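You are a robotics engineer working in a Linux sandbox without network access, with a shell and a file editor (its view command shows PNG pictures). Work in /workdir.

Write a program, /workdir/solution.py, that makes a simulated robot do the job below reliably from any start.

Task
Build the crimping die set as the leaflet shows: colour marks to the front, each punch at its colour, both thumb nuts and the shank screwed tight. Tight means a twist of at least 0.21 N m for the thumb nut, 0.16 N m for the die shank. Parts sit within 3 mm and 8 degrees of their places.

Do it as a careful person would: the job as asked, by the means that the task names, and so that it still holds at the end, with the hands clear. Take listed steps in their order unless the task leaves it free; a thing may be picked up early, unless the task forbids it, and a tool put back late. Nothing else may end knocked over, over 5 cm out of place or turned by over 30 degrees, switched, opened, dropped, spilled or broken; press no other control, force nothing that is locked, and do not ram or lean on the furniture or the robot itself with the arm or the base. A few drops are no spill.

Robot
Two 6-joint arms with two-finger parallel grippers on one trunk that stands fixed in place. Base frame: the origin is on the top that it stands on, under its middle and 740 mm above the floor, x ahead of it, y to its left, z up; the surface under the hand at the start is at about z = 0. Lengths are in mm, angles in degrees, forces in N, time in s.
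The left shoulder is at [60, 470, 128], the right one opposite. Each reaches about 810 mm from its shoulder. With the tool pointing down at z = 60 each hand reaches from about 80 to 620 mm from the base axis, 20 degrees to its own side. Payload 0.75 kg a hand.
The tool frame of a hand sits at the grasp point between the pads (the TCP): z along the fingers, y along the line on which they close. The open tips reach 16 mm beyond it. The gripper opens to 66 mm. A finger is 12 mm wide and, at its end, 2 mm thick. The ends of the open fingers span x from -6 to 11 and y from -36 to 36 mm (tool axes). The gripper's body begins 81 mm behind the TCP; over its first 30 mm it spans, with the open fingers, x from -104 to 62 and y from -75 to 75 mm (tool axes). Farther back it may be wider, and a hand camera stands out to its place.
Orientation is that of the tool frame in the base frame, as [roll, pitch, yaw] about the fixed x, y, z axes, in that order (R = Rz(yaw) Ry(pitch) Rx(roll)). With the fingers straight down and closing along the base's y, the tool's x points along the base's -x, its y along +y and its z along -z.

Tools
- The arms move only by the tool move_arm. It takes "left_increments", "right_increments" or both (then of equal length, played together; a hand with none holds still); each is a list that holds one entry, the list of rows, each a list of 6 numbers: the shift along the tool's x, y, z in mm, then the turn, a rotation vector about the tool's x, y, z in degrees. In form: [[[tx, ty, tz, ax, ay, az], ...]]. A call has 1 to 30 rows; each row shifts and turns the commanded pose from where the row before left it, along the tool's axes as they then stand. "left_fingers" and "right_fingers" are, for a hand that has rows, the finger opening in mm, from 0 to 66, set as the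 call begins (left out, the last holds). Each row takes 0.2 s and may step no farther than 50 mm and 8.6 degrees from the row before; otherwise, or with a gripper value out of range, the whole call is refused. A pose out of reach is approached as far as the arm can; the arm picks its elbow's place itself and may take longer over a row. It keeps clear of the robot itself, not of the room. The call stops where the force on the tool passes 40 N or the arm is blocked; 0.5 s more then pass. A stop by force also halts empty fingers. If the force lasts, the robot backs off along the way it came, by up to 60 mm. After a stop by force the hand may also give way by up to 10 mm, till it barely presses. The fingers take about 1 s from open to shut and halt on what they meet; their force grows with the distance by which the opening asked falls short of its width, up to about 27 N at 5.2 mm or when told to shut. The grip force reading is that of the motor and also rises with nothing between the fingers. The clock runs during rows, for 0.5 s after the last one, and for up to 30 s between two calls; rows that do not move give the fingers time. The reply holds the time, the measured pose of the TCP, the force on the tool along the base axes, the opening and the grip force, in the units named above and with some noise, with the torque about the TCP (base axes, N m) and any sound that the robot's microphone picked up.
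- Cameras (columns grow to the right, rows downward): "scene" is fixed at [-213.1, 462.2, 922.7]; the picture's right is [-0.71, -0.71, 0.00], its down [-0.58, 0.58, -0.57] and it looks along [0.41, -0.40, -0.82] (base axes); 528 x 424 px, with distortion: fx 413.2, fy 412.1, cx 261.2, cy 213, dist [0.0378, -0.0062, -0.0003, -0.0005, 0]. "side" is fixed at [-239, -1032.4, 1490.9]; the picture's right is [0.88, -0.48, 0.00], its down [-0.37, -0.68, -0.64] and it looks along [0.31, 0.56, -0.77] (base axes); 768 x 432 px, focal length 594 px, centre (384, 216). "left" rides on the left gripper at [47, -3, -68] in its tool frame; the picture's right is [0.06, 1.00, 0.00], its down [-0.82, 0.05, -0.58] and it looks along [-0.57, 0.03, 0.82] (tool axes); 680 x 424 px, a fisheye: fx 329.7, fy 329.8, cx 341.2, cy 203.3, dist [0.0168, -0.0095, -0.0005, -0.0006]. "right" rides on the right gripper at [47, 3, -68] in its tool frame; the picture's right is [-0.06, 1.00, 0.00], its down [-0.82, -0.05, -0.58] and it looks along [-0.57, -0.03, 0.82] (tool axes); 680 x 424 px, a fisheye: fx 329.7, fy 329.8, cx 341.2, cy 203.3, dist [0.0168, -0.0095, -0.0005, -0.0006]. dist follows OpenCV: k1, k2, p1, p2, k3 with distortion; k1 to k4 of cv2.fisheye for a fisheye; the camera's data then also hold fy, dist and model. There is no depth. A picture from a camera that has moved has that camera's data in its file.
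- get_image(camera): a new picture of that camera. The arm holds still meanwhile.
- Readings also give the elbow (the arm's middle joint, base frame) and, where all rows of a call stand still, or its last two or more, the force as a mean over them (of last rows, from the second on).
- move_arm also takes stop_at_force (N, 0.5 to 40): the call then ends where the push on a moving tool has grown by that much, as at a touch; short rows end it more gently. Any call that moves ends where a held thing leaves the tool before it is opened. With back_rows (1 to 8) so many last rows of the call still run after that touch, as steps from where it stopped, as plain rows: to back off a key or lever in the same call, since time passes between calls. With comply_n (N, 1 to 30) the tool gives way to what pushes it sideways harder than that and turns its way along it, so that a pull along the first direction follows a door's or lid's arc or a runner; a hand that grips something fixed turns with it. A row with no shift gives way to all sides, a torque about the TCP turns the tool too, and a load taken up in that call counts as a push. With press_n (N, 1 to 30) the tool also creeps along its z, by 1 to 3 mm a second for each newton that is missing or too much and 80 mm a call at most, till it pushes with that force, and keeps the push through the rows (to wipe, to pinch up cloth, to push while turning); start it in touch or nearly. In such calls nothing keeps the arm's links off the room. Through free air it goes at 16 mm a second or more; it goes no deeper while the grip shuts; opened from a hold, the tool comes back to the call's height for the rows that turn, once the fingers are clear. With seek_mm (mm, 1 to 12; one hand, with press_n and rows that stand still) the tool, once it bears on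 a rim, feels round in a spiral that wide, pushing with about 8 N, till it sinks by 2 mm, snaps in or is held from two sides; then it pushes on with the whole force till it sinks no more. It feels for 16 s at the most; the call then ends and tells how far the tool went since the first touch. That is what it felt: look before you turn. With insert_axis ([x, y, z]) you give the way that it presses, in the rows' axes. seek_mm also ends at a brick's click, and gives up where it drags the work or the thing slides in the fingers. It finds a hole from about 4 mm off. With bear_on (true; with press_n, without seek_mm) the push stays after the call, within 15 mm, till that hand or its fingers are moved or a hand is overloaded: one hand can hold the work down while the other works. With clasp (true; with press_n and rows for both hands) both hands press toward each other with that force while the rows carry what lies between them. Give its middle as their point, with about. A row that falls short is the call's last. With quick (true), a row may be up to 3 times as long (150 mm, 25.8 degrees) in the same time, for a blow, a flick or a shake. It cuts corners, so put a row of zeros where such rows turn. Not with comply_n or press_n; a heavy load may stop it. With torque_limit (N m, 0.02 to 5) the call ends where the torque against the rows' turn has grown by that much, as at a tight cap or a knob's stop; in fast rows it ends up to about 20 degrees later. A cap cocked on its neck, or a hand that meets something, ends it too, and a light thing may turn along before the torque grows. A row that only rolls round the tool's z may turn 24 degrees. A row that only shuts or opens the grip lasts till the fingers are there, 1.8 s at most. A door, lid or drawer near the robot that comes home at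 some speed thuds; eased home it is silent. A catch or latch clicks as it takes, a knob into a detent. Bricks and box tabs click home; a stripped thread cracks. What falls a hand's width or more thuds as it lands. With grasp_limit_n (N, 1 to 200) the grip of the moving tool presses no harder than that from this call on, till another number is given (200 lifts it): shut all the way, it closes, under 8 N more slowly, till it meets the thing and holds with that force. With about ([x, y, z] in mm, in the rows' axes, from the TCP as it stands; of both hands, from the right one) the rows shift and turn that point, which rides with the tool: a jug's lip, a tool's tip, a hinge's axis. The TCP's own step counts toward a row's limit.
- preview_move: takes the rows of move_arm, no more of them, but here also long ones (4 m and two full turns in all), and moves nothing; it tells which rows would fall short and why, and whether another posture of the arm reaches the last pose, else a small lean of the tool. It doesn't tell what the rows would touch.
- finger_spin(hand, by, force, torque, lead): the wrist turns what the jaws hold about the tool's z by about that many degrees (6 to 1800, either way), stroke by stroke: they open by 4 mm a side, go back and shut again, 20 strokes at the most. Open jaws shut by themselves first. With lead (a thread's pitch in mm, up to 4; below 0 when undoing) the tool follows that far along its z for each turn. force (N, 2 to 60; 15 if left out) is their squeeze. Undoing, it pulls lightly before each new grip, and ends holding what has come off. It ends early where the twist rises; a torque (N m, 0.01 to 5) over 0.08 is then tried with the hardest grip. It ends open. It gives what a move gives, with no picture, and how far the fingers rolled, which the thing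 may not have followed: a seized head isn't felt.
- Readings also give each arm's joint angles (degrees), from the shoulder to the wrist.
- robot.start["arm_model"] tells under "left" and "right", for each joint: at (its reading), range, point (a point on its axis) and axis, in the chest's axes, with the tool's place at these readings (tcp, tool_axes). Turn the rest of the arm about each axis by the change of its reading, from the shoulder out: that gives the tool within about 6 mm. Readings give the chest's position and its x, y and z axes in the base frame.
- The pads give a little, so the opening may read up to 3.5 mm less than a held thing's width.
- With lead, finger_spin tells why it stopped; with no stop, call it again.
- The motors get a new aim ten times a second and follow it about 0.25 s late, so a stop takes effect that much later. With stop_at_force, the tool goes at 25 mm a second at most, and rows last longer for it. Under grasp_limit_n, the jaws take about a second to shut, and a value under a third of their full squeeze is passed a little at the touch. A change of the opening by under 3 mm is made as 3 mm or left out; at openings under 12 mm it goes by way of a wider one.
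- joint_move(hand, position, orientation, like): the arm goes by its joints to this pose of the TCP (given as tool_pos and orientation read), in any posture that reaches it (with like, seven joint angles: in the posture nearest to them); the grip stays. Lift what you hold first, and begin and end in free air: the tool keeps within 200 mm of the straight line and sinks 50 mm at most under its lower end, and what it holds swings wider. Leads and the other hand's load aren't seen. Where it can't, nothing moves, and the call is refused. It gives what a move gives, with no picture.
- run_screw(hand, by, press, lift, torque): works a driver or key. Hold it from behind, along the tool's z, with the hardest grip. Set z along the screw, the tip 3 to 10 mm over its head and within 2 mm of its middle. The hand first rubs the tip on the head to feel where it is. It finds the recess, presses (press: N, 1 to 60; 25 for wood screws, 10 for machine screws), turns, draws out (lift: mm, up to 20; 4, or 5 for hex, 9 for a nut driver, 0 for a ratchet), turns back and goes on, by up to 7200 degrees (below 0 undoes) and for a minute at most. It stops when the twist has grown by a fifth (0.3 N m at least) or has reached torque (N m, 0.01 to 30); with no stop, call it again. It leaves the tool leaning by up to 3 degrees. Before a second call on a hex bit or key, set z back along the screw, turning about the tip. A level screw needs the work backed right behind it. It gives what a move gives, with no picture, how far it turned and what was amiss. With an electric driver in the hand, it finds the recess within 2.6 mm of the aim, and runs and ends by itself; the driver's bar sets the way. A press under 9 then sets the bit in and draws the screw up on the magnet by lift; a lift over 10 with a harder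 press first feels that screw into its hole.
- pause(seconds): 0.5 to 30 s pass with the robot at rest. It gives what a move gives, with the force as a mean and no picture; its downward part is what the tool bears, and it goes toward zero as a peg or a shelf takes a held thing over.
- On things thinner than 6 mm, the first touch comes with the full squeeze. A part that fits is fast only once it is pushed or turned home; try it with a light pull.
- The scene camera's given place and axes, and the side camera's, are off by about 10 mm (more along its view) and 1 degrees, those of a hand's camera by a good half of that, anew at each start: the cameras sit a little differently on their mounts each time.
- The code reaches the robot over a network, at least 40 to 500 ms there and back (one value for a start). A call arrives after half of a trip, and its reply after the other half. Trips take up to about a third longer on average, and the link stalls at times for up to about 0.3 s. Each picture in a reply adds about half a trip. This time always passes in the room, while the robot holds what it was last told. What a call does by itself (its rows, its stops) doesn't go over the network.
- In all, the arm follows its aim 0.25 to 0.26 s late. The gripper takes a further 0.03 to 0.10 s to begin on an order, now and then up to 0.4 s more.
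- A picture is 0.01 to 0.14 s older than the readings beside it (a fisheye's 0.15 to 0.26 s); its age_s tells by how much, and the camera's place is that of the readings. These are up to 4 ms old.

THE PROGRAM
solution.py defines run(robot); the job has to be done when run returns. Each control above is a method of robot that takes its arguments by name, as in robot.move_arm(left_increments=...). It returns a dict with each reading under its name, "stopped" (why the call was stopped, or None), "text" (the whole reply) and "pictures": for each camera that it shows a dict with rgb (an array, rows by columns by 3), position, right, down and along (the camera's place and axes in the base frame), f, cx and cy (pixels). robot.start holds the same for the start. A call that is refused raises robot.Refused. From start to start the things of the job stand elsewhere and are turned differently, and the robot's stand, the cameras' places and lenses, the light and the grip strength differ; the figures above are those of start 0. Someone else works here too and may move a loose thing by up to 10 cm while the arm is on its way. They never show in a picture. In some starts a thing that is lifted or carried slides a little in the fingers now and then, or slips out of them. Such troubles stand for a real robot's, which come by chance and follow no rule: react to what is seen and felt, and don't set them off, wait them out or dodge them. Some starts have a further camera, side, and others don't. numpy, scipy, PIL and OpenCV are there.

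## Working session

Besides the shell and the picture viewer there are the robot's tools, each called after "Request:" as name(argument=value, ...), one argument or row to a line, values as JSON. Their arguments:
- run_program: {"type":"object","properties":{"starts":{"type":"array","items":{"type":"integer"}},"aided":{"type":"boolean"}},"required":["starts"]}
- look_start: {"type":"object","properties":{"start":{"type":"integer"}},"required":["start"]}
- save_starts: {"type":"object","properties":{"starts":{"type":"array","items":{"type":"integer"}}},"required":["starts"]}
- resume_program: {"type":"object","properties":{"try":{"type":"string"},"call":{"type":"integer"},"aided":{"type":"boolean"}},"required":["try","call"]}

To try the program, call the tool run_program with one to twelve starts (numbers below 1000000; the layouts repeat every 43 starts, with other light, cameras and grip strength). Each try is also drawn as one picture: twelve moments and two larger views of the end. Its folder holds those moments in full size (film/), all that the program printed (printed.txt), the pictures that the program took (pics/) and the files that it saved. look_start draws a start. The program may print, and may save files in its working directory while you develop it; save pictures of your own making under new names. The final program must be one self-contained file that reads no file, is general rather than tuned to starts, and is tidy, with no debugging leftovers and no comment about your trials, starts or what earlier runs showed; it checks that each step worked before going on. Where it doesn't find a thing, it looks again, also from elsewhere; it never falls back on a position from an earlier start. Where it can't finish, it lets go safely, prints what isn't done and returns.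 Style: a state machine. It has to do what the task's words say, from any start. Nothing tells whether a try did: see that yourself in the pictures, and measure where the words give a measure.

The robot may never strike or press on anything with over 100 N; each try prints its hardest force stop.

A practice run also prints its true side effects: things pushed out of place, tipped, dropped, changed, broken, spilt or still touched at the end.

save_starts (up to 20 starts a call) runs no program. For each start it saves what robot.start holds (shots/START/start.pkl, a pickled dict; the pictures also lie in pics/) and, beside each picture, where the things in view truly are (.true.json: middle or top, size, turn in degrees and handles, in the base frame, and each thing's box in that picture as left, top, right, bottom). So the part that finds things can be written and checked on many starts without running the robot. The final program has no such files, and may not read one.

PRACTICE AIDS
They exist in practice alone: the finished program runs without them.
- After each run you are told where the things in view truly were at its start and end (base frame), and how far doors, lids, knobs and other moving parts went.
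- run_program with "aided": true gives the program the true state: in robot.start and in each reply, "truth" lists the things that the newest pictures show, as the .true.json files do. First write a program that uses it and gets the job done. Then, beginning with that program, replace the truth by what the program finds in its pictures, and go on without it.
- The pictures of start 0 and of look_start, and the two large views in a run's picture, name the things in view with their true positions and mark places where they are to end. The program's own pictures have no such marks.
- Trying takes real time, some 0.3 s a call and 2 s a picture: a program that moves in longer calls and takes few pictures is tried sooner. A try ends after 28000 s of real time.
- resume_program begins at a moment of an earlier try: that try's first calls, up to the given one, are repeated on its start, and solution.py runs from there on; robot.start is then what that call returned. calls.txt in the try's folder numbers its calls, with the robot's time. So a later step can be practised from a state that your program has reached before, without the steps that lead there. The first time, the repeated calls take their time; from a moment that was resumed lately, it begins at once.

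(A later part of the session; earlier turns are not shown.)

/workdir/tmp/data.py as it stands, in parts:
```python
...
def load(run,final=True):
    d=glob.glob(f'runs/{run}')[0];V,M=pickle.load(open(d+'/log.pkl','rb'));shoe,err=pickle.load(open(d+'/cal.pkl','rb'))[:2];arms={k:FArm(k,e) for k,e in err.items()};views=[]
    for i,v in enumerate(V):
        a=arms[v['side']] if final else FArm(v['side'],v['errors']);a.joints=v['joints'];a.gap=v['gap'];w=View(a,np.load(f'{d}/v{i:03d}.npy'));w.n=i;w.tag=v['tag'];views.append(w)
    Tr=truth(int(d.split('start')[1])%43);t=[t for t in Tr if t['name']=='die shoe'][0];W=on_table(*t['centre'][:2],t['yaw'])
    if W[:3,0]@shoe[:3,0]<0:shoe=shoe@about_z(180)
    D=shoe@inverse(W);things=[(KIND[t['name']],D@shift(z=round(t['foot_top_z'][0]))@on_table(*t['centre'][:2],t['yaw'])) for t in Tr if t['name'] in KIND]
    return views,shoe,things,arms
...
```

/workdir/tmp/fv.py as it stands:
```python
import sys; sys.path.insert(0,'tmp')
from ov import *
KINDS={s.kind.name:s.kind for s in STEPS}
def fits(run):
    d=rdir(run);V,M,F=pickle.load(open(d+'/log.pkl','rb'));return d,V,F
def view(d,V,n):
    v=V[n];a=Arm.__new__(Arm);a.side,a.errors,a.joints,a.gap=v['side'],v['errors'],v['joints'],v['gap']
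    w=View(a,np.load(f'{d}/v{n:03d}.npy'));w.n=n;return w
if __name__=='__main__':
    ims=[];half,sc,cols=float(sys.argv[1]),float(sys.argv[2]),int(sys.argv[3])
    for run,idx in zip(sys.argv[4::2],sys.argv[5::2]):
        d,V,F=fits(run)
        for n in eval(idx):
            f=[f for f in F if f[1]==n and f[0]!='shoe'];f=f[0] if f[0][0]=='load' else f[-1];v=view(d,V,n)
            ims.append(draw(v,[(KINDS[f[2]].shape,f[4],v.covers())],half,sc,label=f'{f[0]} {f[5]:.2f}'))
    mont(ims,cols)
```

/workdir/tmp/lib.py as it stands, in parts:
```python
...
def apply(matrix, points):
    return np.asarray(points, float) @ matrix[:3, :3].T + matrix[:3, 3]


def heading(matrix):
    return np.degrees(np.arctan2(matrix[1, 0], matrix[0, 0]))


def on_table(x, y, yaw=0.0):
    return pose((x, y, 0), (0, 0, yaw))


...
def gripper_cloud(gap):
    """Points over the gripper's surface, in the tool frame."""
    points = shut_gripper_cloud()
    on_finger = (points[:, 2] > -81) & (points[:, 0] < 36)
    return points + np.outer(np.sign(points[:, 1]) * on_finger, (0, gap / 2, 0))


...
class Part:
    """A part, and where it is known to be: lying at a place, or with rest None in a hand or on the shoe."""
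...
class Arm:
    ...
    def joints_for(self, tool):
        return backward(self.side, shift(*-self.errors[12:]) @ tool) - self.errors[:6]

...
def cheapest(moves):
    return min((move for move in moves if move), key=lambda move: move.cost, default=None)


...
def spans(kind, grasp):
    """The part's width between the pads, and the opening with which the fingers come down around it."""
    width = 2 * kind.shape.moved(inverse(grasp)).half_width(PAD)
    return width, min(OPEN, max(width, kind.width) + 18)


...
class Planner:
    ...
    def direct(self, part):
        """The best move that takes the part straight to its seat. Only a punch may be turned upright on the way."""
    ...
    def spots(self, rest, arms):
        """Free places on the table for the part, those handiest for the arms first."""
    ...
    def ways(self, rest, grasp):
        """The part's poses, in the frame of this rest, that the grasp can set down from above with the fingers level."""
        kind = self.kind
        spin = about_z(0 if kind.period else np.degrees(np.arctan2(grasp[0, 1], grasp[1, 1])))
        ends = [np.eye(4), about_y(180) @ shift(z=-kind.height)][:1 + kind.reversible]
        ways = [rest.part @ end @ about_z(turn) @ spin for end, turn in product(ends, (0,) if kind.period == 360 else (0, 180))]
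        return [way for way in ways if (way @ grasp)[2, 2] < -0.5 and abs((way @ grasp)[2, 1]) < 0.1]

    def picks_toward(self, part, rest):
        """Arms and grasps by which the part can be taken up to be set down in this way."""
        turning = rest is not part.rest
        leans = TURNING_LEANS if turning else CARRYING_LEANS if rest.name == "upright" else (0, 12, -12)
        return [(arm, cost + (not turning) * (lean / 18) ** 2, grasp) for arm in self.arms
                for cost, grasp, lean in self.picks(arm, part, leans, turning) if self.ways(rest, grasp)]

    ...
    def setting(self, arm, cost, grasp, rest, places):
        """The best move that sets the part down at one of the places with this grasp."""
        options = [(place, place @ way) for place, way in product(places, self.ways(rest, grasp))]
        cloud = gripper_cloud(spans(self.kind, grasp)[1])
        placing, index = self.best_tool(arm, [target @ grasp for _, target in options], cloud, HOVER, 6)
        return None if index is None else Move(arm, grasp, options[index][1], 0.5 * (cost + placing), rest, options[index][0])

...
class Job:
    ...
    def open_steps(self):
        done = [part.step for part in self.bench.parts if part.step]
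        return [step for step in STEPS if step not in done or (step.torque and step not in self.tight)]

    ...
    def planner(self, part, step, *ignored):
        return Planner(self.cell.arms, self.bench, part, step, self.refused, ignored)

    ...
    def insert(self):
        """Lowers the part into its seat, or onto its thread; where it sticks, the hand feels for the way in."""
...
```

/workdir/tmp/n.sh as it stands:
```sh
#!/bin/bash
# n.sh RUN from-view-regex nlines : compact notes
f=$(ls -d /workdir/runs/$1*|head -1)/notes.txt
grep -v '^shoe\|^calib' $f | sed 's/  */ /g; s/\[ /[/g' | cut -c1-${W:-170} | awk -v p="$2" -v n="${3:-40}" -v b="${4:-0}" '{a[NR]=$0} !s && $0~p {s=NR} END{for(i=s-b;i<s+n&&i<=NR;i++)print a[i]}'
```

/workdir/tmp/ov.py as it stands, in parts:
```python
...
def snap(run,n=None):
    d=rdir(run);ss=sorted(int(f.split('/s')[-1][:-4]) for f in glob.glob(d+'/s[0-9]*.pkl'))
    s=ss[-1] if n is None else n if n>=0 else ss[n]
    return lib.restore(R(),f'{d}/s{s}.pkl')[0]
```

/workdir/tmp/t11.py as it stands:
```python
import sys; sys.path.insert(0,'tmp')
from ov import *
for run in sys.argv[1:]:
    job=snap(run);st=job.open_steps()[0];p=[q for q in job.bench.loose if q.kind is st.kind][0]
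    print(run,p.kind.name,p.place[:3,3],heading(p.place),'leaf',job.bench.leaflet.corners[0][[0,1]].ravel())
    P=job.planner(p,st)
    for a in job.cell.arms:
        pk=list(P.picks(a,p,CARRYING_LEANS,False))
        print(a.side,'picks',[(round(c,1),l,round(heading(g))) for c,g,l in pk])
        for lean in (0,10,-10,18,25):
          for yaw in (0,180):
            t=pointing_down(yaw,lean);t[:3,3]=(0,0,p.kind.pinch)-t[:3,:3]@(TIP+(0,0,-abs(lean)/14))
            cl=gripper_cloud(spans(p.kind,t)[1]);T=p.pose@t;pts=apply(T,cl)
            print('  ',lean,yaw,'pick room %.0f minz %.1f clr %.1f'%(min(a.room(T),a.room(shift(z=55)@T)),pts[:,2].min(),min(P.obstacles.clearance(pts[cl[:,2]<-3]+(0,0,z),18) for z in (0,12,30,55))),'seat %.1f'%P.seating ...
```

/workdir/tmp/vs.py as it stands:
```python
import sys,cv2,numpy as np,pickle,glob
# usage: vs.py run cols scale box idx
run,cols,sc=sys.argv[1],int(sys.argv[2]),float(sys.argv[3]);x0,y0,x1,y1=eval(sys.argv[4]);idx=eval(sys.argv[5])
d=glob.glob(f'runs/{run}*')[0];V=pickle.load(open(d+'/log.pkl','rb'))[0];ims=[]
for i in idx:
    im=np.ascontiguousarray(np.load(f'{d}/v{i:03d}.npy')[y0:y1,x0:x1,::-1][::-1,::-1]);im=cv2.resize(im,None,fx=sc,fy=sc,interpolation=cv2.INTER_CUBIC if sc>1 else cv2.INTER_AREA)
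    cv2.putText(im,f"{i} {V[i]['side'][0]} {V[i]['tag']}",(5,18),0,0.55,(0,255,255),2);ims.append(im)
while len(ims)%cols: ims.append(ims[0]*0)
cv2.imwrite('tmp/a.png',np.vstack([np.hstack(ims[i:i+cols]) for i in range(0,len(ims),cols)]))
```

Request:
run_program(
  starts=[0,2,4,5,6,7],
  aided=true,
)

```text
start 0: the program ran to its end; ended at 1952 s after 1441 calls; force stops 0; side effects: none; picture: runs/034_start0/film.png
truly, at the start (base frame, mm): die shoe middle [256.0, -182.0, 63.0], turned 32.0 degrees; anvil middle [321.0, 69.0, 12.0], turned -99.0 degrees; strip guide middle [160.0, 179.0, 10.0], turned 76.0 degrees; stop post middle [390.0, -26.0, 20.0], turned -41.0 degrees; die spring middle [373.0, 17.0, 25.0], turned 176.0 degrees; guide bush middle [350.0, 225.0, 14.0], turned -38.0 degrees; strip guide middle [523.0, 363.0, 10.0], turned 151.0 degrees; stop post middle [410.0, 280.0, 20.0], turned -51.0 degrees; die spring middle [128.0, 361.0, 25.0], turned -56.0 degrees; guide bush middle [275.0, 180.0, 14.0], turned 179.0 degrees; punch plate middle [461.0, -14.0, 6.0], turned 84.0 degrees; wire punch middle [268.0, -435.0, 26.0], turned -104.0 degrees; sleeve punch middle [288.0, -354.0, 26.0], turned -104.0 degrees; trim punch middle [278.0, -394.0, 26.0], turned -104.0 degrees; top plate middle [211.0, -20.0, 11.0], turned -179.0 degrees; thumb nut middle [445.0, -241.0, 8.0], turned -76.0 degrees
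truly, at the end (base frame, mm): die shoe middle [256.0, -182.0, 63.0], turned 32.0 degrees; anvil middle [256.0, -182.0, 34.0], turned 32.0 degrees; strip guide middle [236.0, -149.0, 32.0], turned 32.0 degrees; stop post middle [297.0, -156.0, 42.0], turned -104.0 degrees; die spring middle [321.0, -143.0, 47.0], turned 149.0 degrees; guide bush middle [191.0, -222.0, 86.0], turned -102.0 degrees; strip guide middle [276.0, -215.0, 32.0], turned -148.0 degrees; stop post middle [216.0, -207.0, 42.0], turned 58.0 degrees; die spring middle [191.0, -222.0, 47.0], turned -135.0 degrees; guide bush middle [321.0, -142.0, 86.0], turned 122.0 degrees; punch plate middle [255.0, -183.0, 83.0], turned 32.0 degrees; wire punch middle [234.0, -196.0, 77.0], turned -72.0 degrees; sleeve punch middle [255.0, -184.0, 77.0], turned -102.0 degrees; trim punch middle [275.0, -171.0, 77.0], turned -86.0 degrees; top plate middle [256.0, -182.0, 110.0], turned -148.0 degrees; thumb nut middle [191.0, -222.0, 117.0], turned -53.0 degrees
lift: the left arm was stopped
set_down: the left arm was stopped on its way
run_down: the thumb nut is not seen on its thread
run_down: the thumb nut is not seen on its thread
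The die set is built.

start 2: the program ran to its end; ended at 1970 s after 1237 calls; force stops 0; side effects: none; picture: runs/034_start2/film.png
truly, at the start (base frame, mm): die shoe middle [220.0, -52.0, 63.0], turned -2.0 degrees; anvil middle [407.0, 65.0, 12.0], turned 84.0 degrees; strip guide middle [233.0, 66.0, 10.0], turned -168.0 degrees; stop post middle [224.0, 107.0, 20.0], turned -19.0 degrees; die spring middle [418.0, 230.0, 25.0], turned -108.0 degrees; guide bush middle [320.0, 336.0, 14.0], turned 115.0 degrees; strip guide middle [337.0, 400.0, 10.0], turned -26.0 degrees; stop post middle [191.0, 316.0, 20.0], turned 112.0 degrees; die spring middle [85.0, 252.0, 25.0], turned -147.0 degrees; guide bush middle [113.0, 159.0, 14.0], turned -88.0 degrees; punch plate middle [314.0, 126.0, 6.0], turned 88.0 degrees; wire punch middle [135.0, -331.0, 26.0], turned -96.0 degrees; sleeve punch middle [144.0, -248.0, 26.0], turned -96.0 degrees; trim punch middle [140.0, -289.0, 26.0], turned -96.0 degrees; top plate middle [414.0, -202.0, 11.0], turned 106.0 degrees; thumb nut middle [239.0, -251.0, 8.0], turned -79.0 degrees
truly, at the end (base frame, mm): die shoe middle [220.0, -52.0, 63.0], turned -2.0 degrees; anvil middle [221.0, -53.0, 34.0], turned 178.0 degrees; strip guide middle [220.0, -90.0, 32.0], turned 178.0 degrees; stop post middle [173.0, -51.0, 42.0], turned -138.0 degrees; die spring middle [296.0, -56.0, 47.0], turned -122.0 degrees; guide bush middle [144.0, -50.0, 86.0], turned 57.0 degrees; strip guide middle [222.0, -15.0, 32.0], turned -2.0 degrees; stop post middle [268.0, -54.0, 42.0], turned 179.0 degrees; die spring middle [145.0, -51.0, 47.0], turned -53.0 degrees; guide bush middle [296.0, -54.0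, 86.0], turned -62.0 degrees; punch plate middle [220.0, -52.0, 83.0], turned -1.0 degrees; wire punch middle [196.0, -51.0, 77.0], turned -82.0 degrees; sleeve punch middle [220.0, -51.0, 77.0], turned -173.0 degrees; trim punch middle [244.0, -52.0, 77.0], turned -172.0 degrees; top plate middle [220.0, -52.0, 110.0], turned -2.0 degrees; thumb nut middle [145.0, -50.0, 117.0], turned -65.0 degrees
approach: the guide bush is not where it was
align: the right arm was stopped on its way
The die set is built.

start 4: the program ran to its end; ended at 876 s after 544 calls; force stops 0; side effects: none; picture: runs/034_start4/film.png
truly, at the start (base frame, mm): die shoe middle [199.0, -54.0, 63.0], turned -165.0 degrees; anvil middle [149.0, 90.0, 12.0], turned 85.0 degrees; strip guide middle [455.0, 380.0, 10.0], turned 9.0 degrees; stop post middle [342.0, 78.0, 20.0], turned -135.0 degrees; die spring middle [199.0, 67.0, 25.0], turned 120.0 degrees; guide bush middle [206.0, 389.0, 14.0], turned 18.0 degrees; strip guide middle [363.0, 392.0, 10.0], turned -71.0 degrees; stop post middle [330.0, 178.0, 20.0], turned 70.0 degrees; die spring middle [348.0, 242.0, 25.0], turned 56.0 degrees; guide bush middle [394.0, 113.0, 14.0], turned -159.0 degrees; punch plate middle [419.0, -44.0, 6.0], turned -84.0 degrees; wire punch middle [88.0, -303.0, 26.0], turned -122.0 degrees; sleeve punch middle [132.0, -232.0, 26.0], turned -122.0 degrees; trim punch middle [110.0, -268.0, 26.0], turned -122.0 degrees; top plate middle [402.0, -275.0, 11.0], turned -66.0 degrees; thumb nut middle [247.0, -277.0, 8.0], turned -105.0 degrees
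truly, at the end (base frame, mm): die shoe middle [199.0, -54.0, 63.0], turned -165.0 degrees; anvil middle [199.0, -54.0, 34.0], turned -165.0 degrees; strip guide middle [208.0, -90.0, 32.0], turned -165.0 degrees; stop post middle [152.0, -66.0, 42.0], turned 117.0 degrees; die spring middle [199.0, 67.0, 25.0], turned 120.0 degrees; guide bush middle [206.0, 389.0, 14.0], turned 18.0 degrees; strip guide middle [189.0, -17.0, 32.0], turned 15.0 degrees; stop post middle [248.0, -54.0, 42.0], turned 150.0 degrees; die spring middle [348.0, 242.0, 25.0], turned 56.0 degrees; guide bush middle [394.0, 113.0, 14.0], turned -159.0 degrees; punch plate middle [419.0, -44.0, 6.0], turned -84.0 degrees; wire punch middle [88.0, -303.0, 26.0], turned -122.0 degrees; sleeve punch middle [132.0, -232.0, 26.0], turned -122.0 degrees; trim punch middle [110.0, -268.0, 26.0], turned -122.0 degrees; top plate middle [402.0, -275.0, 11.0], turned -66.0 degrees; thumb nut middle [247.0, -277.0, 8.0], turned -105.0 degrees
approach: the anvil is no longer seen under the fingers
approach: the anvil is not where it was
verify: the stop post does not sit in its seat
search: the stop post was not found
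search: the stop post was not found
search: the stop post was not found
search: the stop post was not found
Not done: stop post, spring, spring, guide bush, guide bush, punch plate, red punch, yellow punch, green punch, top plate, thumb nut, thumb nut, shank

start 5: the program ran to its end; ended at 1962 s after 1200 calls; force stops 0; side effects: none; picture: runs/034_start5/film.png
truly, at the start (base frame, mm): die shoe middle [172.0, -34.0, 63.0], turned 100.0 degrees; anvil middle [378.0, 384.0, 12.0], turned -86.0 degrees; strip guide middle [360.0, 263.0, 10.0], turned 146.0 degrees; stop post middle [254.0, 135.0, 20.0], turned -85.0 degrees; die spring middle [287.0, 309.0, 25.0], turned -126.0 degrees; guide bush middle [280.0, 67.0, 14.0], turned -140.0 degrees; strip guide middle [275.0, 457.0, 10.0], turned -86.0 degrees; stop post middle [177.0, 193.0, 20.0], turned 155.0 degrees; die spring middle [466.0, 360.0, 25.0], turned 112.0 degrees; guide bush middle [213.0, 347.0, 14.0], turned -90.0 degrees; punch plate middle [451.0, -18.0, 6.0], turned 93.0 degrees; wire punch middle [83.0, -302.0, 26.0], turned -104.0 degrees; sleeve punch middle [104.0, -221.0, 26.0], turned -104.0 degrees; trim punch middle [93.0, -261.0, 26.0], turned -104.0 degrees; top plate middle [455.0, -278.0, 11.0], turned 67.0 degrees; thumb nut middle [304.0, -219.0, 8.0], turned -125.0 degrees
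truly, at the end (base frame, mm): die shoe middle [172.0, -34.0, 63.0], turned 100.0 degrees; anvil middle [172.0, -34.0, 34.0], turned -80.0 degrees; strip guide middle [134.0, -41.0, 32.0], turned 101.0 degrees; stop post middle [164.0, 13.0, 42.0], turned -62.0 degrees; die spring middle [185.0, -110.0, 47.0], turned -176.0 degrees; guide bush middle [158.0, 41.0, 86.0], turned -172.0 degrees; strip guide middle [209.0, -28.0, 32.0], turned -80.0 degrees; stop post middle [180.0, -82.0, 42.0], turned 138.0 degrees; die spring middle [159.0, 40.0, 47.0], turned 49.0 degrees; guide bush middle [185.0, -109.0, 86.0], turned 155.0 degrees; punch plate middle [172.0, -35.0, 83.0], turned 100.0 degrees; wire punch middle [175.0, -59.0, 77.0], turned -110.0 degrees; sleeve punch middle [172.0, -36.0, 77.0], turned -95.0 degrees; trim punch middle [168.0, -12.0, 77.0], turned -94.0 degrees; top plate middle [172.0, -34.0, 110.0], turned 100.0 degrees; thumb nut middle [185.0, -109.0, 117.0], turned 149.0 degrees
approach: the strip guide is no longer seen under the fingers
approach: the strip guide is no longer seen under the fingers
approach: the strip guide is no longer seen under the fingers
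run_down: the shank is not seen on its thread
The die set is built.

start 6: the program ran to its end; ended at 1046 s after 634 calls; force stops 0; side effects: none; picture: runs/034_start6/film.png
truly, at the start (base frame, mm): die shoe middle [273.0, -161.0, 63.0], turned -102.0 degrees; anvil middle [94.0, -78.0, 12.0], turned -95.0 degrees; strip guide middle [393.0, 156.0, 10.0], turned -136.0 degrees; stop post middle [85.0, 28.0, 20.0], turned 33.0 degrees; die spring middle [293.0, 65.0, 25.0], turned 93.0 degrees; guide bush middle [506.0, 282.0, 14.0], turned 91.0 degrees; strip guide middle [333.0, -3.0, 10.0], turned 21.0 degrees; stop post middle [226.0, 30.0, 20.0], turned -35.0 degrees; die spring middle [265.0, 252.0, 25.0], turned -69.0 degrees; guide bush middle [406.0, 240.0, 14.0], turned 95.0 degrees; punch plate middle [515.0, 69.0, 6.0], turned -92.0 degrees; wire punch middle [284.0, -413.0, 26.0], turned -66.0 degrees; sleeve punch middle [249.0, -336.0, 26.0], turned -66.0 degrees; trim punch middle [267.0, -375.0, 26.0], turned -66.0 degrees; top plate middle [475.0, -173.0, 11.0], turned 76.0 degrees; thumb nut middle [394.0, -268.0, 8.0], turned -64.0 degrees
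truly, at the end (base frame, mm): die shoe middle [273.0, -161.0, 63.0], turned -102.0 degrees; anvil middle [274.0, -160.0, 34.0], turned -102.0 degrees; strip guide middle [310.0, -169.0, 32.0], turned -101.0 degrees; stop post middle [263.0, -207.0, 42.0], turned 141.0 degrees; die spring middle [290.0, -86.0, 47.0], turned 119.0 degrees; guide bush middle [289.0, -87.0, 86.0], turned 48.0 degrees; strip guide middle [237.0, -152.0, 32.0], turned 78.0 degrees; stop post middle [283.0, -113.0, 42.0], turned -31.0 degrees; die spring middle [258.0, -235.0, 47.0], turned -113.0 degrees; guide bush middle [258.0, -235.0, 86.0], turned 3.0 degrees; punch plate middle [515.0, 69.0, 6.0], turned -92.0 degrees; wire punch middle [284.0, -413.0, 26.0], turned -66.0 degrees; sleeve punch middle [249.0, -336.0, 26.0], turned -66.0 degrees; trim punch middle [267.0, -375.0, 26.0], turned -66.0 degrees; top plate middle [150.0, -111.0, 11.0], turned 60.0 degrees; thumb nut middle [394.0, -268.0, 8.0], turned -64.0 degrees
choose: no way to move the punch plate
choose: no way to move the punch plate
choose: no way to move the punch plate
choose: no way to move the punch plate
choose: no way to move the punch plate
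choose: no way to move the punch plate
choose: no way to move the punch plate
Not done: punch plate, red punch, yellow punch, green punch, top plate, thumb nut, thumb nut, shank

start 7: the program ran to its end; ended at 1482 s after 1139 calls; force stops 0; side effects: none; picture: runs/034_start7/film.png
truly, at the start (base frame, mm): die shoe middle [251.0, -97.0, 63.0], turned -93.0 degrees; anvil middle [90.0, -137.0, 12.0], turned -114.0 degrees; strip guide middle [389.0, 375.0, 10.0], turned -17.0 degrees; stop post middle [158.0, 302.0, 20.0], turned 32.0 degrees; die spring middle [131.0, 92.0, 25.0], turned -160.0 degrees; guide bush middle [126.0, -44.0, 14.0], turned 24.0 degrees; strip guide middle [364.0, 206.0, 10.0], turned -153.0 degrees; stop post middle [365.0, 275.0, 20.0], turned 95.0 degrees; die spring middle [237.0, 205.0, 25.0], turned -10.0 degrees; guide bush middle [167.0, 177.0, 14.0], turned 52.0 degrees; punch plate middle [436.0, 22.0, 6.0], turned 98.0 degrees; wire punch middle [155.0, -357.0, 26.0], turned -115.0 degrees; sleeve punch middle [190.0, -281.0, 26.0], turned -115.0 degrees; trim punch middle [173.0, -319.0, 26.0], turned -115.0 degrees; top plate middle [381.0, -255.0, 11.0], turned -95.0 degrees; thumb nut middle [312.0, -258.0, 8.0], turned -108.0 degrees
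truly, at the end (base frame, mm): die shoe middle [251.0, -97.0, 63.0], turned -93.0 degrees; anvil middle [251.0, -97.0, 34.0], turned -93.0 degrees; strip guide middle [213.0, -94.0, 32.0], turned -94.0 degrees; stop post middle [253.0, -49.0, 42.0], turned 177.0 degrees; die spring middle [256.0, -21.0, 47.0], turned 176.0 degrees; guide bush middle [255.0, -21.0, 86.0], turned 27.0 degrees; strip guide middle [289.0, -99.0, 32.0], turned 88.0 degrees; stop post middle [249.0, -145.0, 42.0], turned -2.0 degrees; die spring middle [247.0, -172.0, 47.0], turned -49.0 degrees; punch plate middle [251.0, -96.0, 83.0], turned -93.0 degrees; wire punch middle [251.0, -72.0, 77.0], turned -102.0 degrees; sleeve punch middle [250.0, -96.0, 77.0], turned -58.0 degrees; trim punch middle [250.0, -120.0, 77.0], turned -71.0 degrees; top plate middle [252.0, -97.0, 110.0], turned -93.0 degrees; thumb nut middle [255.0, -21.0, 117.0], turned -146.0 degrees; thumb nut middle [247.0, -173.0, 117.0], turned -64.0 degrees
approach: the shank is not where it was
approach: the right arm was stopped
approach: the right arm was stopped
approach: the right arm was stopped
approach: the right arm was stopped
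approach: the right arm was stopped
approach: the right arm was stopped
Not done: shank
```

```bash
cd /workdir; W=300 tmp/n.sh 034_start4 "does not sit" 2 26; echo; W=220 tmp/n.sh 034_start7 TROUBLE 34 4; python tmp/t11.py 034_start6 | cut -c1-200
```

```text
 lower g0.7/18.4:3 g1.3/12.4:2 g0.6/6.3:2 g0.2/2.8:3 g0.6/0.5:1
 gap [3.1 7.3 3.4 1. 0.9 2.2] 12.90 14.44 31.30 [-0.7 -0.5 -0. 0. -0.3 0.1]
== lift t=435 calls=312
 load 73 1.50 0.88 1.50 0.88 40 [-0.4 0.2 -0.3 0.2 0.5 -0. ]
== align t=438 calls=315
 load 74 1.52 0.85 1.52 0.85 39 [-0.5 0. 0.8 0.1 0.3 -0. ]
 shoe 74 0.72 109 [0.2 0.2 -0.4 0.3 0.2 -0.3]
 close n3.5/8.1 n1.1/-0.7
 load 75 1.58 0.92 1.58 0.92 39 [-0. 0. 0.1 -0.1 0.2 0. ]
 shoe 75 0.66 206 [1.3 -0.6 1.2 -0.2 -1. -0.1]
 close n0.5/6.2 g1.4/1.7 g1.3/0.2 n0.6/9.4 n1.6/5.4 n0.3/0.5
== insert t=452 calls=327
 lower g1.4/15.8:1 g1.5/14.4:5 g1.4/14.4:8 g1.3/14.4:12
 load 76 1.53 0.89 1.53 0.89 36 [-0.1 -0. 0.1 -0.2 -0.2 0. ]
 left 1.07 11.31
STOPPED left move_arm stopped in row 2 (left hand): it sank and bears again, or is held from two sides; the commanded pose is now the measured one []
 load 77 1.44 0.82 1.44 0.82 28 [-0.4 0. 0.1 -0.9 -0.9 0.2]
 left 12.90 -0.67
== release t=464 calls=335
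== verify t=470 calls=340
 shoe 78 0.66 188 [-1.2 -0.4 1.2 0.1 -0.2 -0.2]
 seated 78 stop post 0.14 44 [-0. 0.2 0.1 0.5 1.1]
 shoe 79 0.74 360 [0.2 0.3 0.8 -0. -0.2 0.2]
 seated 79 stop post 0.39 44 [-0.3 -1.3 1.2 1.3 0.2]
 shoe 80 0.70 354 [0.4 0.1 1. -0.2 -0.1 0.1]
 seated 80 stop post 0.14 44 [-0. 0.7 -0. 0.1 0.4]
TROUBLE the stop post does not sit in its seat
== recover t=474 calls=346

== choose t=1415 calls=1090
plan shank upright [237. -485.2] right 0.00 None [252.2 -95.3 109. ] [62.7 14.1 88.9 -1. 78. 3. ]
== approach t=1415 calls=1090
 part 170 shank upright 0.59 0.24 80 [-5.9 -6. -0.5 -1.8 1.7 -0.7]
TROUBLE the shank is not where it was
== recover t=1420 calls=1093
== choose t=1422 calls=1094
== search t=1422 calls=1094
found shank lying 0.47 [236. -483.8 -0.1] 106.59
identify shank [172, 173] {'upright': np.float64(0.19), 'lying': np.float64(0.62), 'upside down': np.float64(0.16)}
== choose t=1437 calls=1101
plan shank lying [236.6 -481.1] right 10.49 upright [128. -88. 0.] [103.7 14. 129.5 -76.7 52. 130.3]
== approach t=1437 calls=1101
 part 174 shank lying 0.82 0.71 93 [-2. -0.1 0.3 -0. -0. -0.1]
STOPPED right move_arm None ["right hand out of reach, approached as far as the arm can: row 2 (row 2: the arm would meet the robot's body; short by 6.0 mm and 0.0 degrees)"]
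TROUBLE the right arm was stopped
== recover t=1445 calls=1104
== choose t=1448 calls=1107
plan shank lying [237.1 -483.1] right 10.49 upright [128. -88. 0.] [103.7 14. 129.5 -76.7 52. 130.3]
== approach t=1448 calls=1107
 part 175 shank lying 0.82 0.71 94 [-0. 0. 0.2 0. -0. -0. ]
STOPPED right move_arm None ["right hand out of reach, approached as far as the arm can: row 2 (row 2: the arm would meet the robot's body; short by 7.0 mm and 0.0 degrees)"]
TROUBLE the right arm was stopped
== recover t=1452 calls=1111
== choose t=1455 calls=1114
plan shank lying [237.1 -483.1] right 10.49 upright [128. -88. 0.] [103.7 14. 129.5 -76.7 52. 130.3]
== approach t=1455 calls=1114
 part 176 shank lying 0.82 0.71 94 [-0.5 0.8 0.2 0.4 0.4 0.1]
STOPPED right move_arm None ["right hand out of reach, approached as far as the arm can: row 2 (row 2: the arm would meet the robot's body; short by 7.0 mm and 0.0 degrees)"]
TROUBLE the right arm was stopped
== recover t=1459 calls=1118
== choose t=1463 calls=1121
plan shank lying [236.4 -483.7] right 10.49 upright [128. -88. 0.] [103.7 14. 129.5 -76.7 52. 130.3]
== approach t=1463 calls=1121
 part 177 shank lying 0.82 0.76 94 [0.4 -0.7 -0.1 0. -0.1 -0.1]
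STOPPED right move_arm None ["right hand out of reach, approached as far as the arm can: row 2 (row 2: the arm would meet the robot's body; short by 6.0 mm and 0.0 degrees)"]
TROUBLE the right arm was stopped
== recover t=1467 calls=1125
034_start6 punch plate [514.7  73.4   1.3] -91.93375580385657 leaf [ 576. -306.    0.  576.  114.    0.]
right picks []
   0 0 pick room -5 minz 2.2 clr 18.0 seat 1.2
   0 180 pick room -5 minz 2.2 clr 18.0 seat 0.0
   10 0 pick room -5 minz 0.6 clr 18.0 seat 1.5
   10 180 pick room -5 minz 0.6 clr 18.0 seat 0.0
   -10 0 pick room -5 minz 0.7 clr 18.0 seat 1.1
   -10 180 pick room -5 minz 0.7 clr 18.0 seat 0.0
   18 0 pick room -6 minz -0.6 clr 18.0 seat 7.2
   18 180 pick room -5 minz -0.6 clr 18.0 seat 5.5
   25 0 pick room -7 minz -1.6 clr 16.8 seat inf
   25 180 pick room -6 minz -1.6 clr 18.0 seat inf
left picks [(np.float64(0.9), 12, -180), (np.float64(1.0), -12, 0), (np.float64(0.2), 24, -180), (np.float64(0.6), -24, 0), (np.float64(0.3), 34, -179), (np.float64(0.8), 42, -179)]
   0 0 pick room -3 minz 2.2 clr 18.0 seat inf
   0 180 pick room -2 minz 2.2 clr 18.0 seat inf
   10 0 pick room 12 minz 0.6 clr 18.0 seat inf
   10 180 pick room -4 minz 0.6 clr 18.0 seat inf
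   -10 0 pick room -4 minz 0.7 clr 18.0 seat inf
   -10 180 pick room 14 minz 0.7 clr 18.0 seat inf
   18 0 pick room 17 minz -0.6 clr 18.0 seat inf
   18 180 pick room -4 minz -0.6 clr 18.0 seat inf
   25 0 pick room 20 minz -1.6 clr 16.8 seat inf
   25 180 pick room -5 minz -1.6 clr 18.0 seat inf
```

```bash
cd /workdir && W=150 tmp/n.sh 034_start5 TROUBLE 1 4; W=150 tmp/n.sh 034_start4 TROUBLE 1 4;  grep -h -B3 "not seen on its thread" runs/034_start[05]/notes.txt | cut -c1-150; grep -h -B3 "no longer seen" runs/034_start5/notes.txt | grep part; echo; for f in runs/034*/notes.txt; do grep '^plan\|^  left' $f | awk '/^plan/{p=$2" "$3} /left [-0-9]/&&!/^plan/{if(last=="l")printf "%s: %s -> %s %s; ", p, prev, $2,$3; prev=$2" "$3; last="l"; next} {last="p"}'; echo; done
cat > tmp/t11.py <<'EOF'
import sys; sys.path.insert(0,'tmp')
from ov import *
job=snap('034_start6');st=job.open_steps()[0];p=[q for q in job.bench.loose if q.kind is st.kind][0]
P=job.planner(p,st);pk=P.picks_toward(p,p.rest);print(len(pk))
for places,_ in zip(P.spots(p.rest,job.cell.arms),range(12)):
    print(places[0][:2,3],[(round(heading(pl)),bool(cheapest(P.setting(*k,p.rest,[pl]) for k in pk)),bool(P.direct(Part(p.kind,p.rest,pl)))) for pl in places][:4])
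print([(q.kind.name,q.place[:2,3].round()) for q in job.bench.loose])
cv2.imwrite('tmp/a.png',cv2.resize((job.bench.bare[::-1,::-1]>.5).astype(np.uint8)*255,None,fx=2,fy=2,interpolation=0))
EOF
python tmp/t11.py
```

```text
== approach t=312 calls=168
 part 46 strip guide upright 0.38 0.79 86 [-2.6 -0. 1.5 -0.1 0.2 0.6]
 close n1.0/2.3 g0.7/0.6
 part 47 strip guide upright 0.38 0.57 82 [0.2 0.1 0.1 0. 0.2 0.3]
TROUBLE the strip guide is no longer seen under the fingers
== approach t=194 calls=110
 part 36 anvil upright 0.82 0.80 105 [-0.8 -0.5 1.1 0.1 0. -0.6]
 close n1.5/7.0 g1.0/-1.0
 part 37 anvil upright 0.00 0.00 103 [0. 0. 0. 0. 0. 0.]
TROUBLE the anvil is no longer seen under the fingers
== run_down t=1215 calls=1031
  shoe 176 0.69 230 [ 0.8  0.2 -0.5 -0.1 -0.4  0.2]
  seated 176 thumb nut 0.21 48 [-0.2  0.2  7.9 -0.  -0. ]
TROUBLE the thumb nut is not seen on its thread
--
STOPPED right move_arm stopped in row 1 (right hand): the held thing left the tool; the commanded pose is now the measured one []
  shoe 185 0.74 157 [-0.1  0.1 -0.4  0.2  0.1 -0. ]
  seated 185 thumb nut 0.35 40 [-0.3 -0.1  1.2  0.1 -0.4]
TROUBLE the thumb nut is not seen on its thread
--
  stroke True 150.20 0.06 25.20 [0.2 1.9 7.8]
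  shoe 187 0.58 202 [-0.1  0.2 -0.2  0.  -0.2  0.1]
  seated 187 shank 0.28 80 [-0.4  0.3  3.8  0.1 -0.6]
TROUBLE the shank is not seen on its thread
  part 46 strip guide upright 0.38 0.79 86 [-2.6 -0.   1.5 -0.1  0.2  0.6]
  part 47 strip guide upright 0.38 0.57 82 [0.2 0.1 0.1 0.  0.2 0.3]
  part 48 strip guide upright 0.40 0.72 83 [-0.5  0.4 -0.5  0.3  0.3  0.2]
  part 49 strip guide upright 0.39 0.60 82 [ 0.1 -0.3  0.   0.   0.1  0.2]
  part 50 strip guide upright 0.44 0.72 82 [ 0.5  0.   0.4 -0.   0.1  0. ]
  part 51 strip guide upright 0.30 0.60 81 [ 0.3 -0.1  0.2  0.1  0.2 -0. ]

thumb nut: 0.17 16.08 -> 2.52 8.07; 

stop post: 1.07 11.31 -> 12.90 -0.67; 
thumb nut: 0.33 15.42 -> 2.03 10.08; 


6
[150.  66.] [(-120, False, True)]
[172.  66.] [(60, False, True)]
[194.  66.] [(30, False, True)]
[62. 88.] [(-30, False, False)]
[84. 88.] [(150, False, True), (-30, False, True)]
[106.  88.] [(120, False, True), (150, False, True), (-30, False, True)]
[128.  88.] [(90, False, True), (150, False, True), (-30, False, True)]
[150.  88.] [(0, False, True), (180, False, True)]
[172.  88.] [(60, False, True), (-120, False, True)]
[194.  88.] [(30, False, True), (-150, False, True)]
[216.  88.] [(30, False, True), (-150, False, True)]
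[ 62. 110.] [(0, False, True), (150, False, True), (180, False, True), (-30, False, True)]
[('punch plate', array([515.,  73.])), ('red punch', array([ 286., -411.])), ('yellow punch', array([ 252., -335.])), ('green punch', array([ 269., -373.])), ('top plate', array([ 150., -110.])), ('thumb nut', array([ 394., -389.])), ('thumb nut', array([ 395., -266.])), ('shank', array([ 454., -384.])), ('rack', array([ 269., -371.]))]
```

```bash
cd /workdir && cat > tmp/t11.py <<'EOF'
import sys; sys.path.insert(0,'tmp')
from ov import *
job=snap('034_start6');st=job.open_steps()[0];p=[q for q in job.bench.loose if q.kind is st.kind][0]
P=job.planner(p,st);pk=P.picks_toward(p,p.rest)
for a,c,g in pk[:3]:
    T=on_table(172,88,60)@p.rest.part@g;cl=gripper_cloud(spans(p.kind,g)[1]);print(a.side,a.joints_for(T),apply(T,cl)[:,2].min(),spans(p.kind,g),len(P.ways(p.rest,g)))
EOF
python tmp/t11.py; python tmp/fv.py 130 1.3 4 034_start5 "[46,47,187]" 034_start4 "[36,37,75]" 034_start0 "[176,185]"
```

```text
left [ -78.9   23.3  100.4    9.9   62.6 -139.1] 0.9480458340992683 (np.float64(46.350884543410935), np.float64(64.35088454341093)) 1
left [-79.6  24.2  99.1   9.8  63.   40.4] 0.9455311251827041 (np.float64(46.3501654800973), np.float64(64.3501654800973)) 1
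left [ -82.5   29.7   91.9   16.    75.2 -144.1] 0.9444911381693011 (np.float64(46.33404513539604), np.float64(64.33404513539604)) 1
```

View /workdir/tmp/a.png

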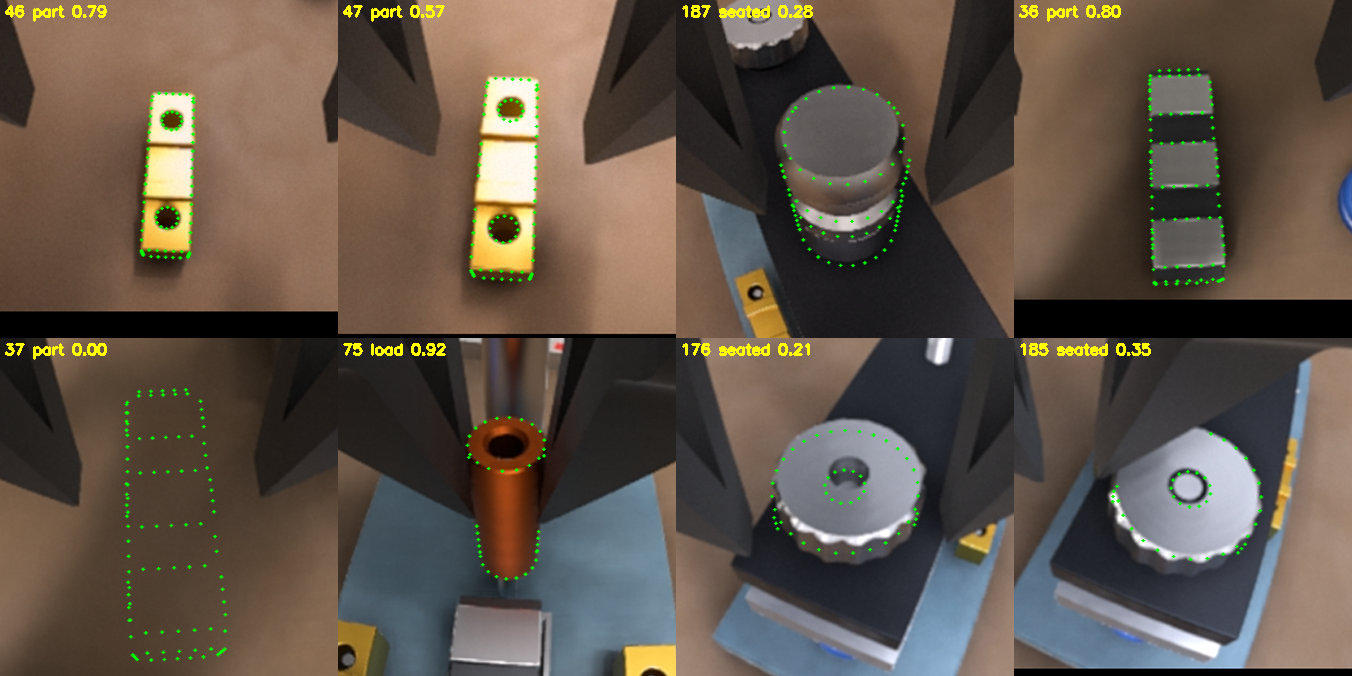

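```bash
cd /workdir && W=260 tmp/n.sh 034_start0 "not seen on its thread" 52 16 | grep -v '^ shoe'; python tmp/vs.py 034_start0 4 1.3 200,60,480,320 "[173,174,175,176,177,178,179,180]"
```

```text
 close n3.0/6.5 n0.9/0.3
 load 173 1.54 0.93 1.54 0.93 45 [-0. -0. 0. 0.1 -0.1 0. ]
 close n0.2/6.9 n0.3/2.4 g0.6/-0.1 n0.5/8.8 g0.6/6.8 g0.7/4.4 g0.4/1.7 g0.3/-0.1
== insert t=1201 calls=1022
 lower g0.1/19.2:5 g0.2/19.1:11
 load 174 1.54 0.91 1.54 0.91 45 [0. 0. -0. -0.1 0.1 -0. ]
 left 0.17 16.08
STOPPED right move_arm stopped in row 2 (right hand): it sank and bears again, or is held from two sides; the commanded pose is now the measured one []
 load 175 1.51 0.85 1.51 0.85 46 [1.4 -0. -2. 0. 1.8 0. ]
 left 2.52 8.07
== start_thread t=1206 calls=1028
== run_down t=1215 calls=1031
 seated 176 thumb nut 0.21 48 [-0.2 0.2 7.9 -0. -0. ]
TROUBLE the thumb nut is not seen on its thread
== recover t=1219 calls=1033
== choose t=1222 calls=1036
== return_to_thread t=1222 calls=1036
 seated 177 thumb nut 0.54 48 [0.1 0.1 8.5 -0.2 0. ]
 close n0.5/0.4
 lower n0.6/15.9:1 g0.2/12.3:2 g0.4/8.2:2 g0.5/4.0:2 g0.4/-0.3:2
== run_down t=1230 calls=1045
 seated 178 thumb nut 0.52 48 [-0.7 -0.1 9.1 0.2 -0.3]
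 regrip 0.70 1.06 30.40 [0.2 0.8 1.2]
 stroke True 149.42 0.12 30.40 [-0.9 -1.3 0.6]
 seated 179 thumb nut 0.60 48 [0.1 0.3 7.4 -0.3 0. ]
 regrip 0.35 -0.59 30.40 [-1.8 -2. -0.9]
 stroke True 149.69 0.10 30.40 [-1.5 -1.6 5.5]
 seated 180 thumb nut 0.81 48 [0.7 0.5 5.4 -0.6 0.4]
 regrip 0.31 -0.08 30.00 [-0.4 0.7 3.7]
 stroke True 149.42 0.11 30.00 [-0.6 -0.3 8.1]
 seated 181 thumb nut 0.69 48 [0.4 0.4 4.7 -0.3 -0.1]
 regrip 0.77 -0.09 29.60 [-0.5 1.6 5. ]
 stroke True 149.26 0.12 29.60 [-1.6 -2.1 9.2]
 seated 182 thumb nut 0.85 48 [0.6 0.5 3.6 -0.5 0.4]
 regrip 0.60 -0.56 29.60 [-1.3 -3.9 0.1]
 stroke True 149.53 0.07 29.60 [-1.3 -4.1 7.4]
 seated 183 thumb nut 0.50 48 [-0.5 -0.1 3.8 0.4 -0.5]
 regrip 0.25 -0.62 29.60 [-2.1 -3.5 -0.1]
 stroke True 148.78 0.11 29.60 [-3.3 -4.7 5.1]
 seated 184 thumb nut 0.75 48 [0.6 0.5 1.4 -0.4 0.5]
 regrip 0.67 2.03 29.60 [1.8 2. 0.8]
 stroke True 149.06 0.12 27.20 [2.5 10.4 0.7]
STOPPED right move_arm stopped in row 1 (right hand): the held thing left the tool; the commanded pose is now the measured one []
 seated 185 thumb nut 0.35 40 [-0.3 -0.1 1.2 0.1 -0.4]
TROUBLE the thumb nut is not seen on its thread
== recover t=1419 calls=1119
== choose t=1424 calls=1123
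== return_to_thread t=1424 calls=1123
 seated 187 thumb nut 0.54 48 [-0.1 0.1 2. -0.1 0.1]
 close n0.4/4.4 g0.6/1.5 g0.6/-0.3
 lower g0.9/15.6:2 g0.3/11.4:2 g0.4/7.7:2 g0.1/3.7:2 g0.4/0.3:2
== run_down t=1435 calls=1136
 seated 188 thumb nut 0.77 48 [0.5 0.5 0.7 -0.5 0.4]
```

View /workdir/tmp/a.png

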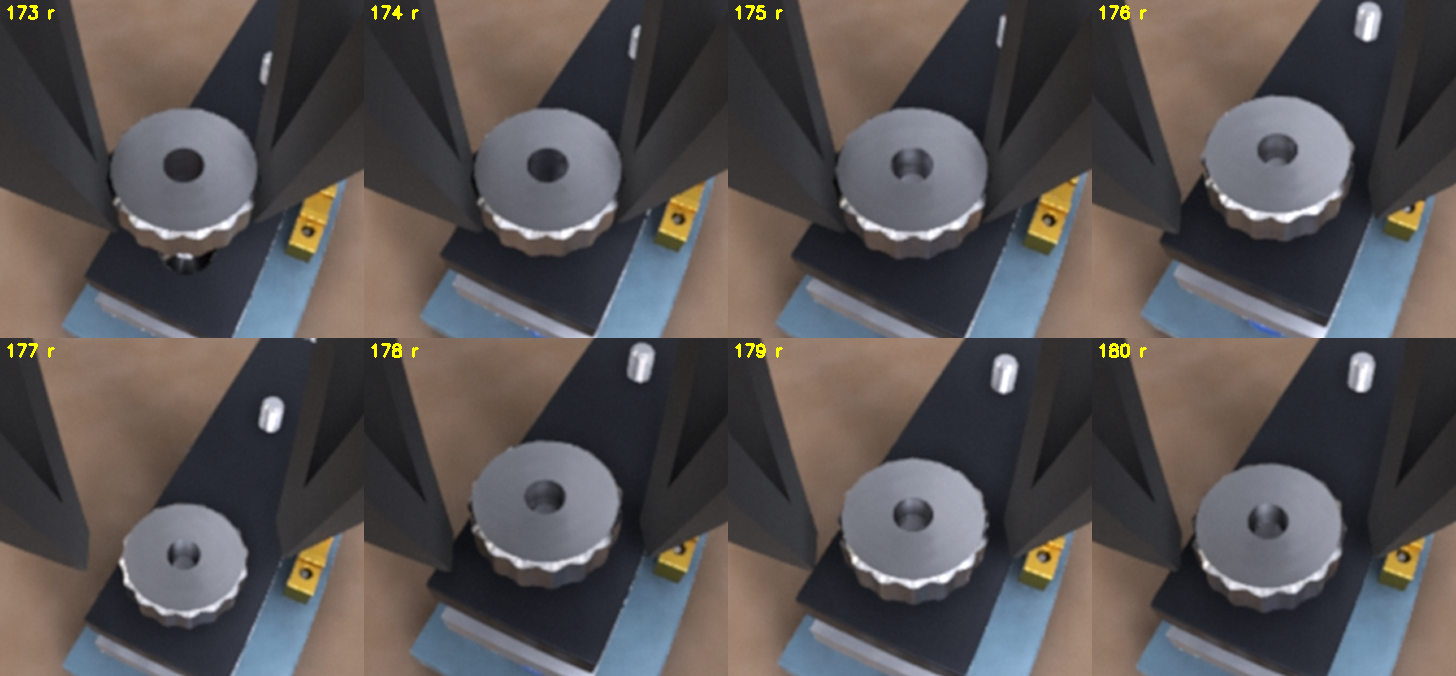

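```bash
cd /workdir && for r in runs/033_* runs/034_*; do echo $r $(stat -c %y $r/solution.py | cut -c12-19) $(stat -c %y $r/v000.npy | cut -c12-19) $(stat -c %y $r/notes.txt | cut -c12-19) $(stat -c %y $r/film.png | cut -c12-19) $(ls $r/v*.npy | wc -l); done; stat -c %y solution.py; nproc; df -h /workdir | tail -1; python - <<'EOF'
import numpy as np
a=np.load('runs/034_start5/v047.npy');print(a.shape)
import cv2
m=(a[...,0]>250)&(a[...,1]>245);print(m.sum(),np.percentile(a[m][:,2],[5,25,50,75,95]))
EOF
grep -h "tighten \[\|tighten 0" runs/034*/notes.txt | cut -c1-150; grep -h "stroke" runs/034*/notes.txt | awk '{print $5}' | sort -n | uniq -c | tr '\n' ' '
```

```text
runs/033_start0 05:21:55 05:21:59 05:33:08 00:00:00 124
runs/033_start1 05:21:54 05:21:59 05:35:37 00:00:00 189
runs/033_start2 05:21:55 05:22:00 05:38:03 00:00:00 154
runs/033_start3 05:21:55 05:21:59 05:32:38 00:00:00 121
runs/034_start0 05:43:12 05:43:16 06:20:42 00:00:00 224
runs/034_start2 05:43:20 05:43:25 06:19:56 00:00:00 195
runs/034_start4 05:43:12 05:43:17 05:55:41 00:00:00 167
runs/034_start5 05:43:12 05:43:17 06:21:56 00:00:00 192
runs/034_start6 05:43:12 05:43:18 05:56:36 00:00:00 111
runs/034_start7 05:43:21 05:43:26 06:13:19 00:00:00 180
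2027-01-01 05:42:14.050755150 +0000
2
/dev/vda        252G  5.7G   76G   8% /
(424, 680, 3)
2456 [195.   218.75 233.   236.   239.  ]
  tighten 0.11 [0.  2.8 1.9 1.2] 30.00 30.40 [-0.9  0.1  4.1]
  tighten 0.11 [ 0.   0.9  0.1 -0.1  2.1  3.7] 30.40 29.60 [-0.2 -3.4  0.4]
  tighten 0.11 [0.  1.5 2.8 3.1 2.9 2.6 1.1] 29.60 29.60 [-3.3 -5.2  4.2]
  tighten 0.08 [0.  2.9] 25.20 25.20 [ 1.  -0.9  3.3]
  tighten 0.08 [0.  5.1] 29.60 29.60 [1.1 0.9 4.9]
  tighten 0.08 [0.  4.5] 29.60 29.60 [-1.2 -3.3  1.9]
  tighten 0.10 [0.  1.9 2.7] 24.90 24.90 [-0.6 -3.2  1.2]
  tighten 0.08 [ 0.  -0.7  3.3] 29.90 29.60 [ 0.  -0.4 -0.9]
  tighten 0.09 [0.  0.7 0.9 1.  1.2 2.6 2.8 2.9 2.5 0.7] 30.40 29.60 [-2.7 -1.9  6. ]
  tighten 0.09 [0.  1.2 1.8 3.3] 29.80 29.60 [0.5 5.4 0.1]
  tighten 0.08 [0.  2.  2.5 3.1] 25.20 25.20 [1.9 1.1 4.8]
  tighten 0.08 [0.  1.1 1.3 2.5 0.6] 30.10 29.40 [0.9 0.8 5.2]
  tighten 0.08 [0.  2.4 2.4 3.1 2.6 3.2 3.3] 29.40 29.40 [-0.6 -0.6 -2.8]
  tighten 0.09 [0.  3.9] 29.40 29.40 [-1.6 -3.1  1. ]
      1 24.80       4 24.90       2 25.00       7 25.20       1 25.50       1 26.90       1 27.20       1 29.20       5 29.30      12 29.40      28 29.60       3 29.80       3 29.90       1 30.00       1 30.20       3 30.40 
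```

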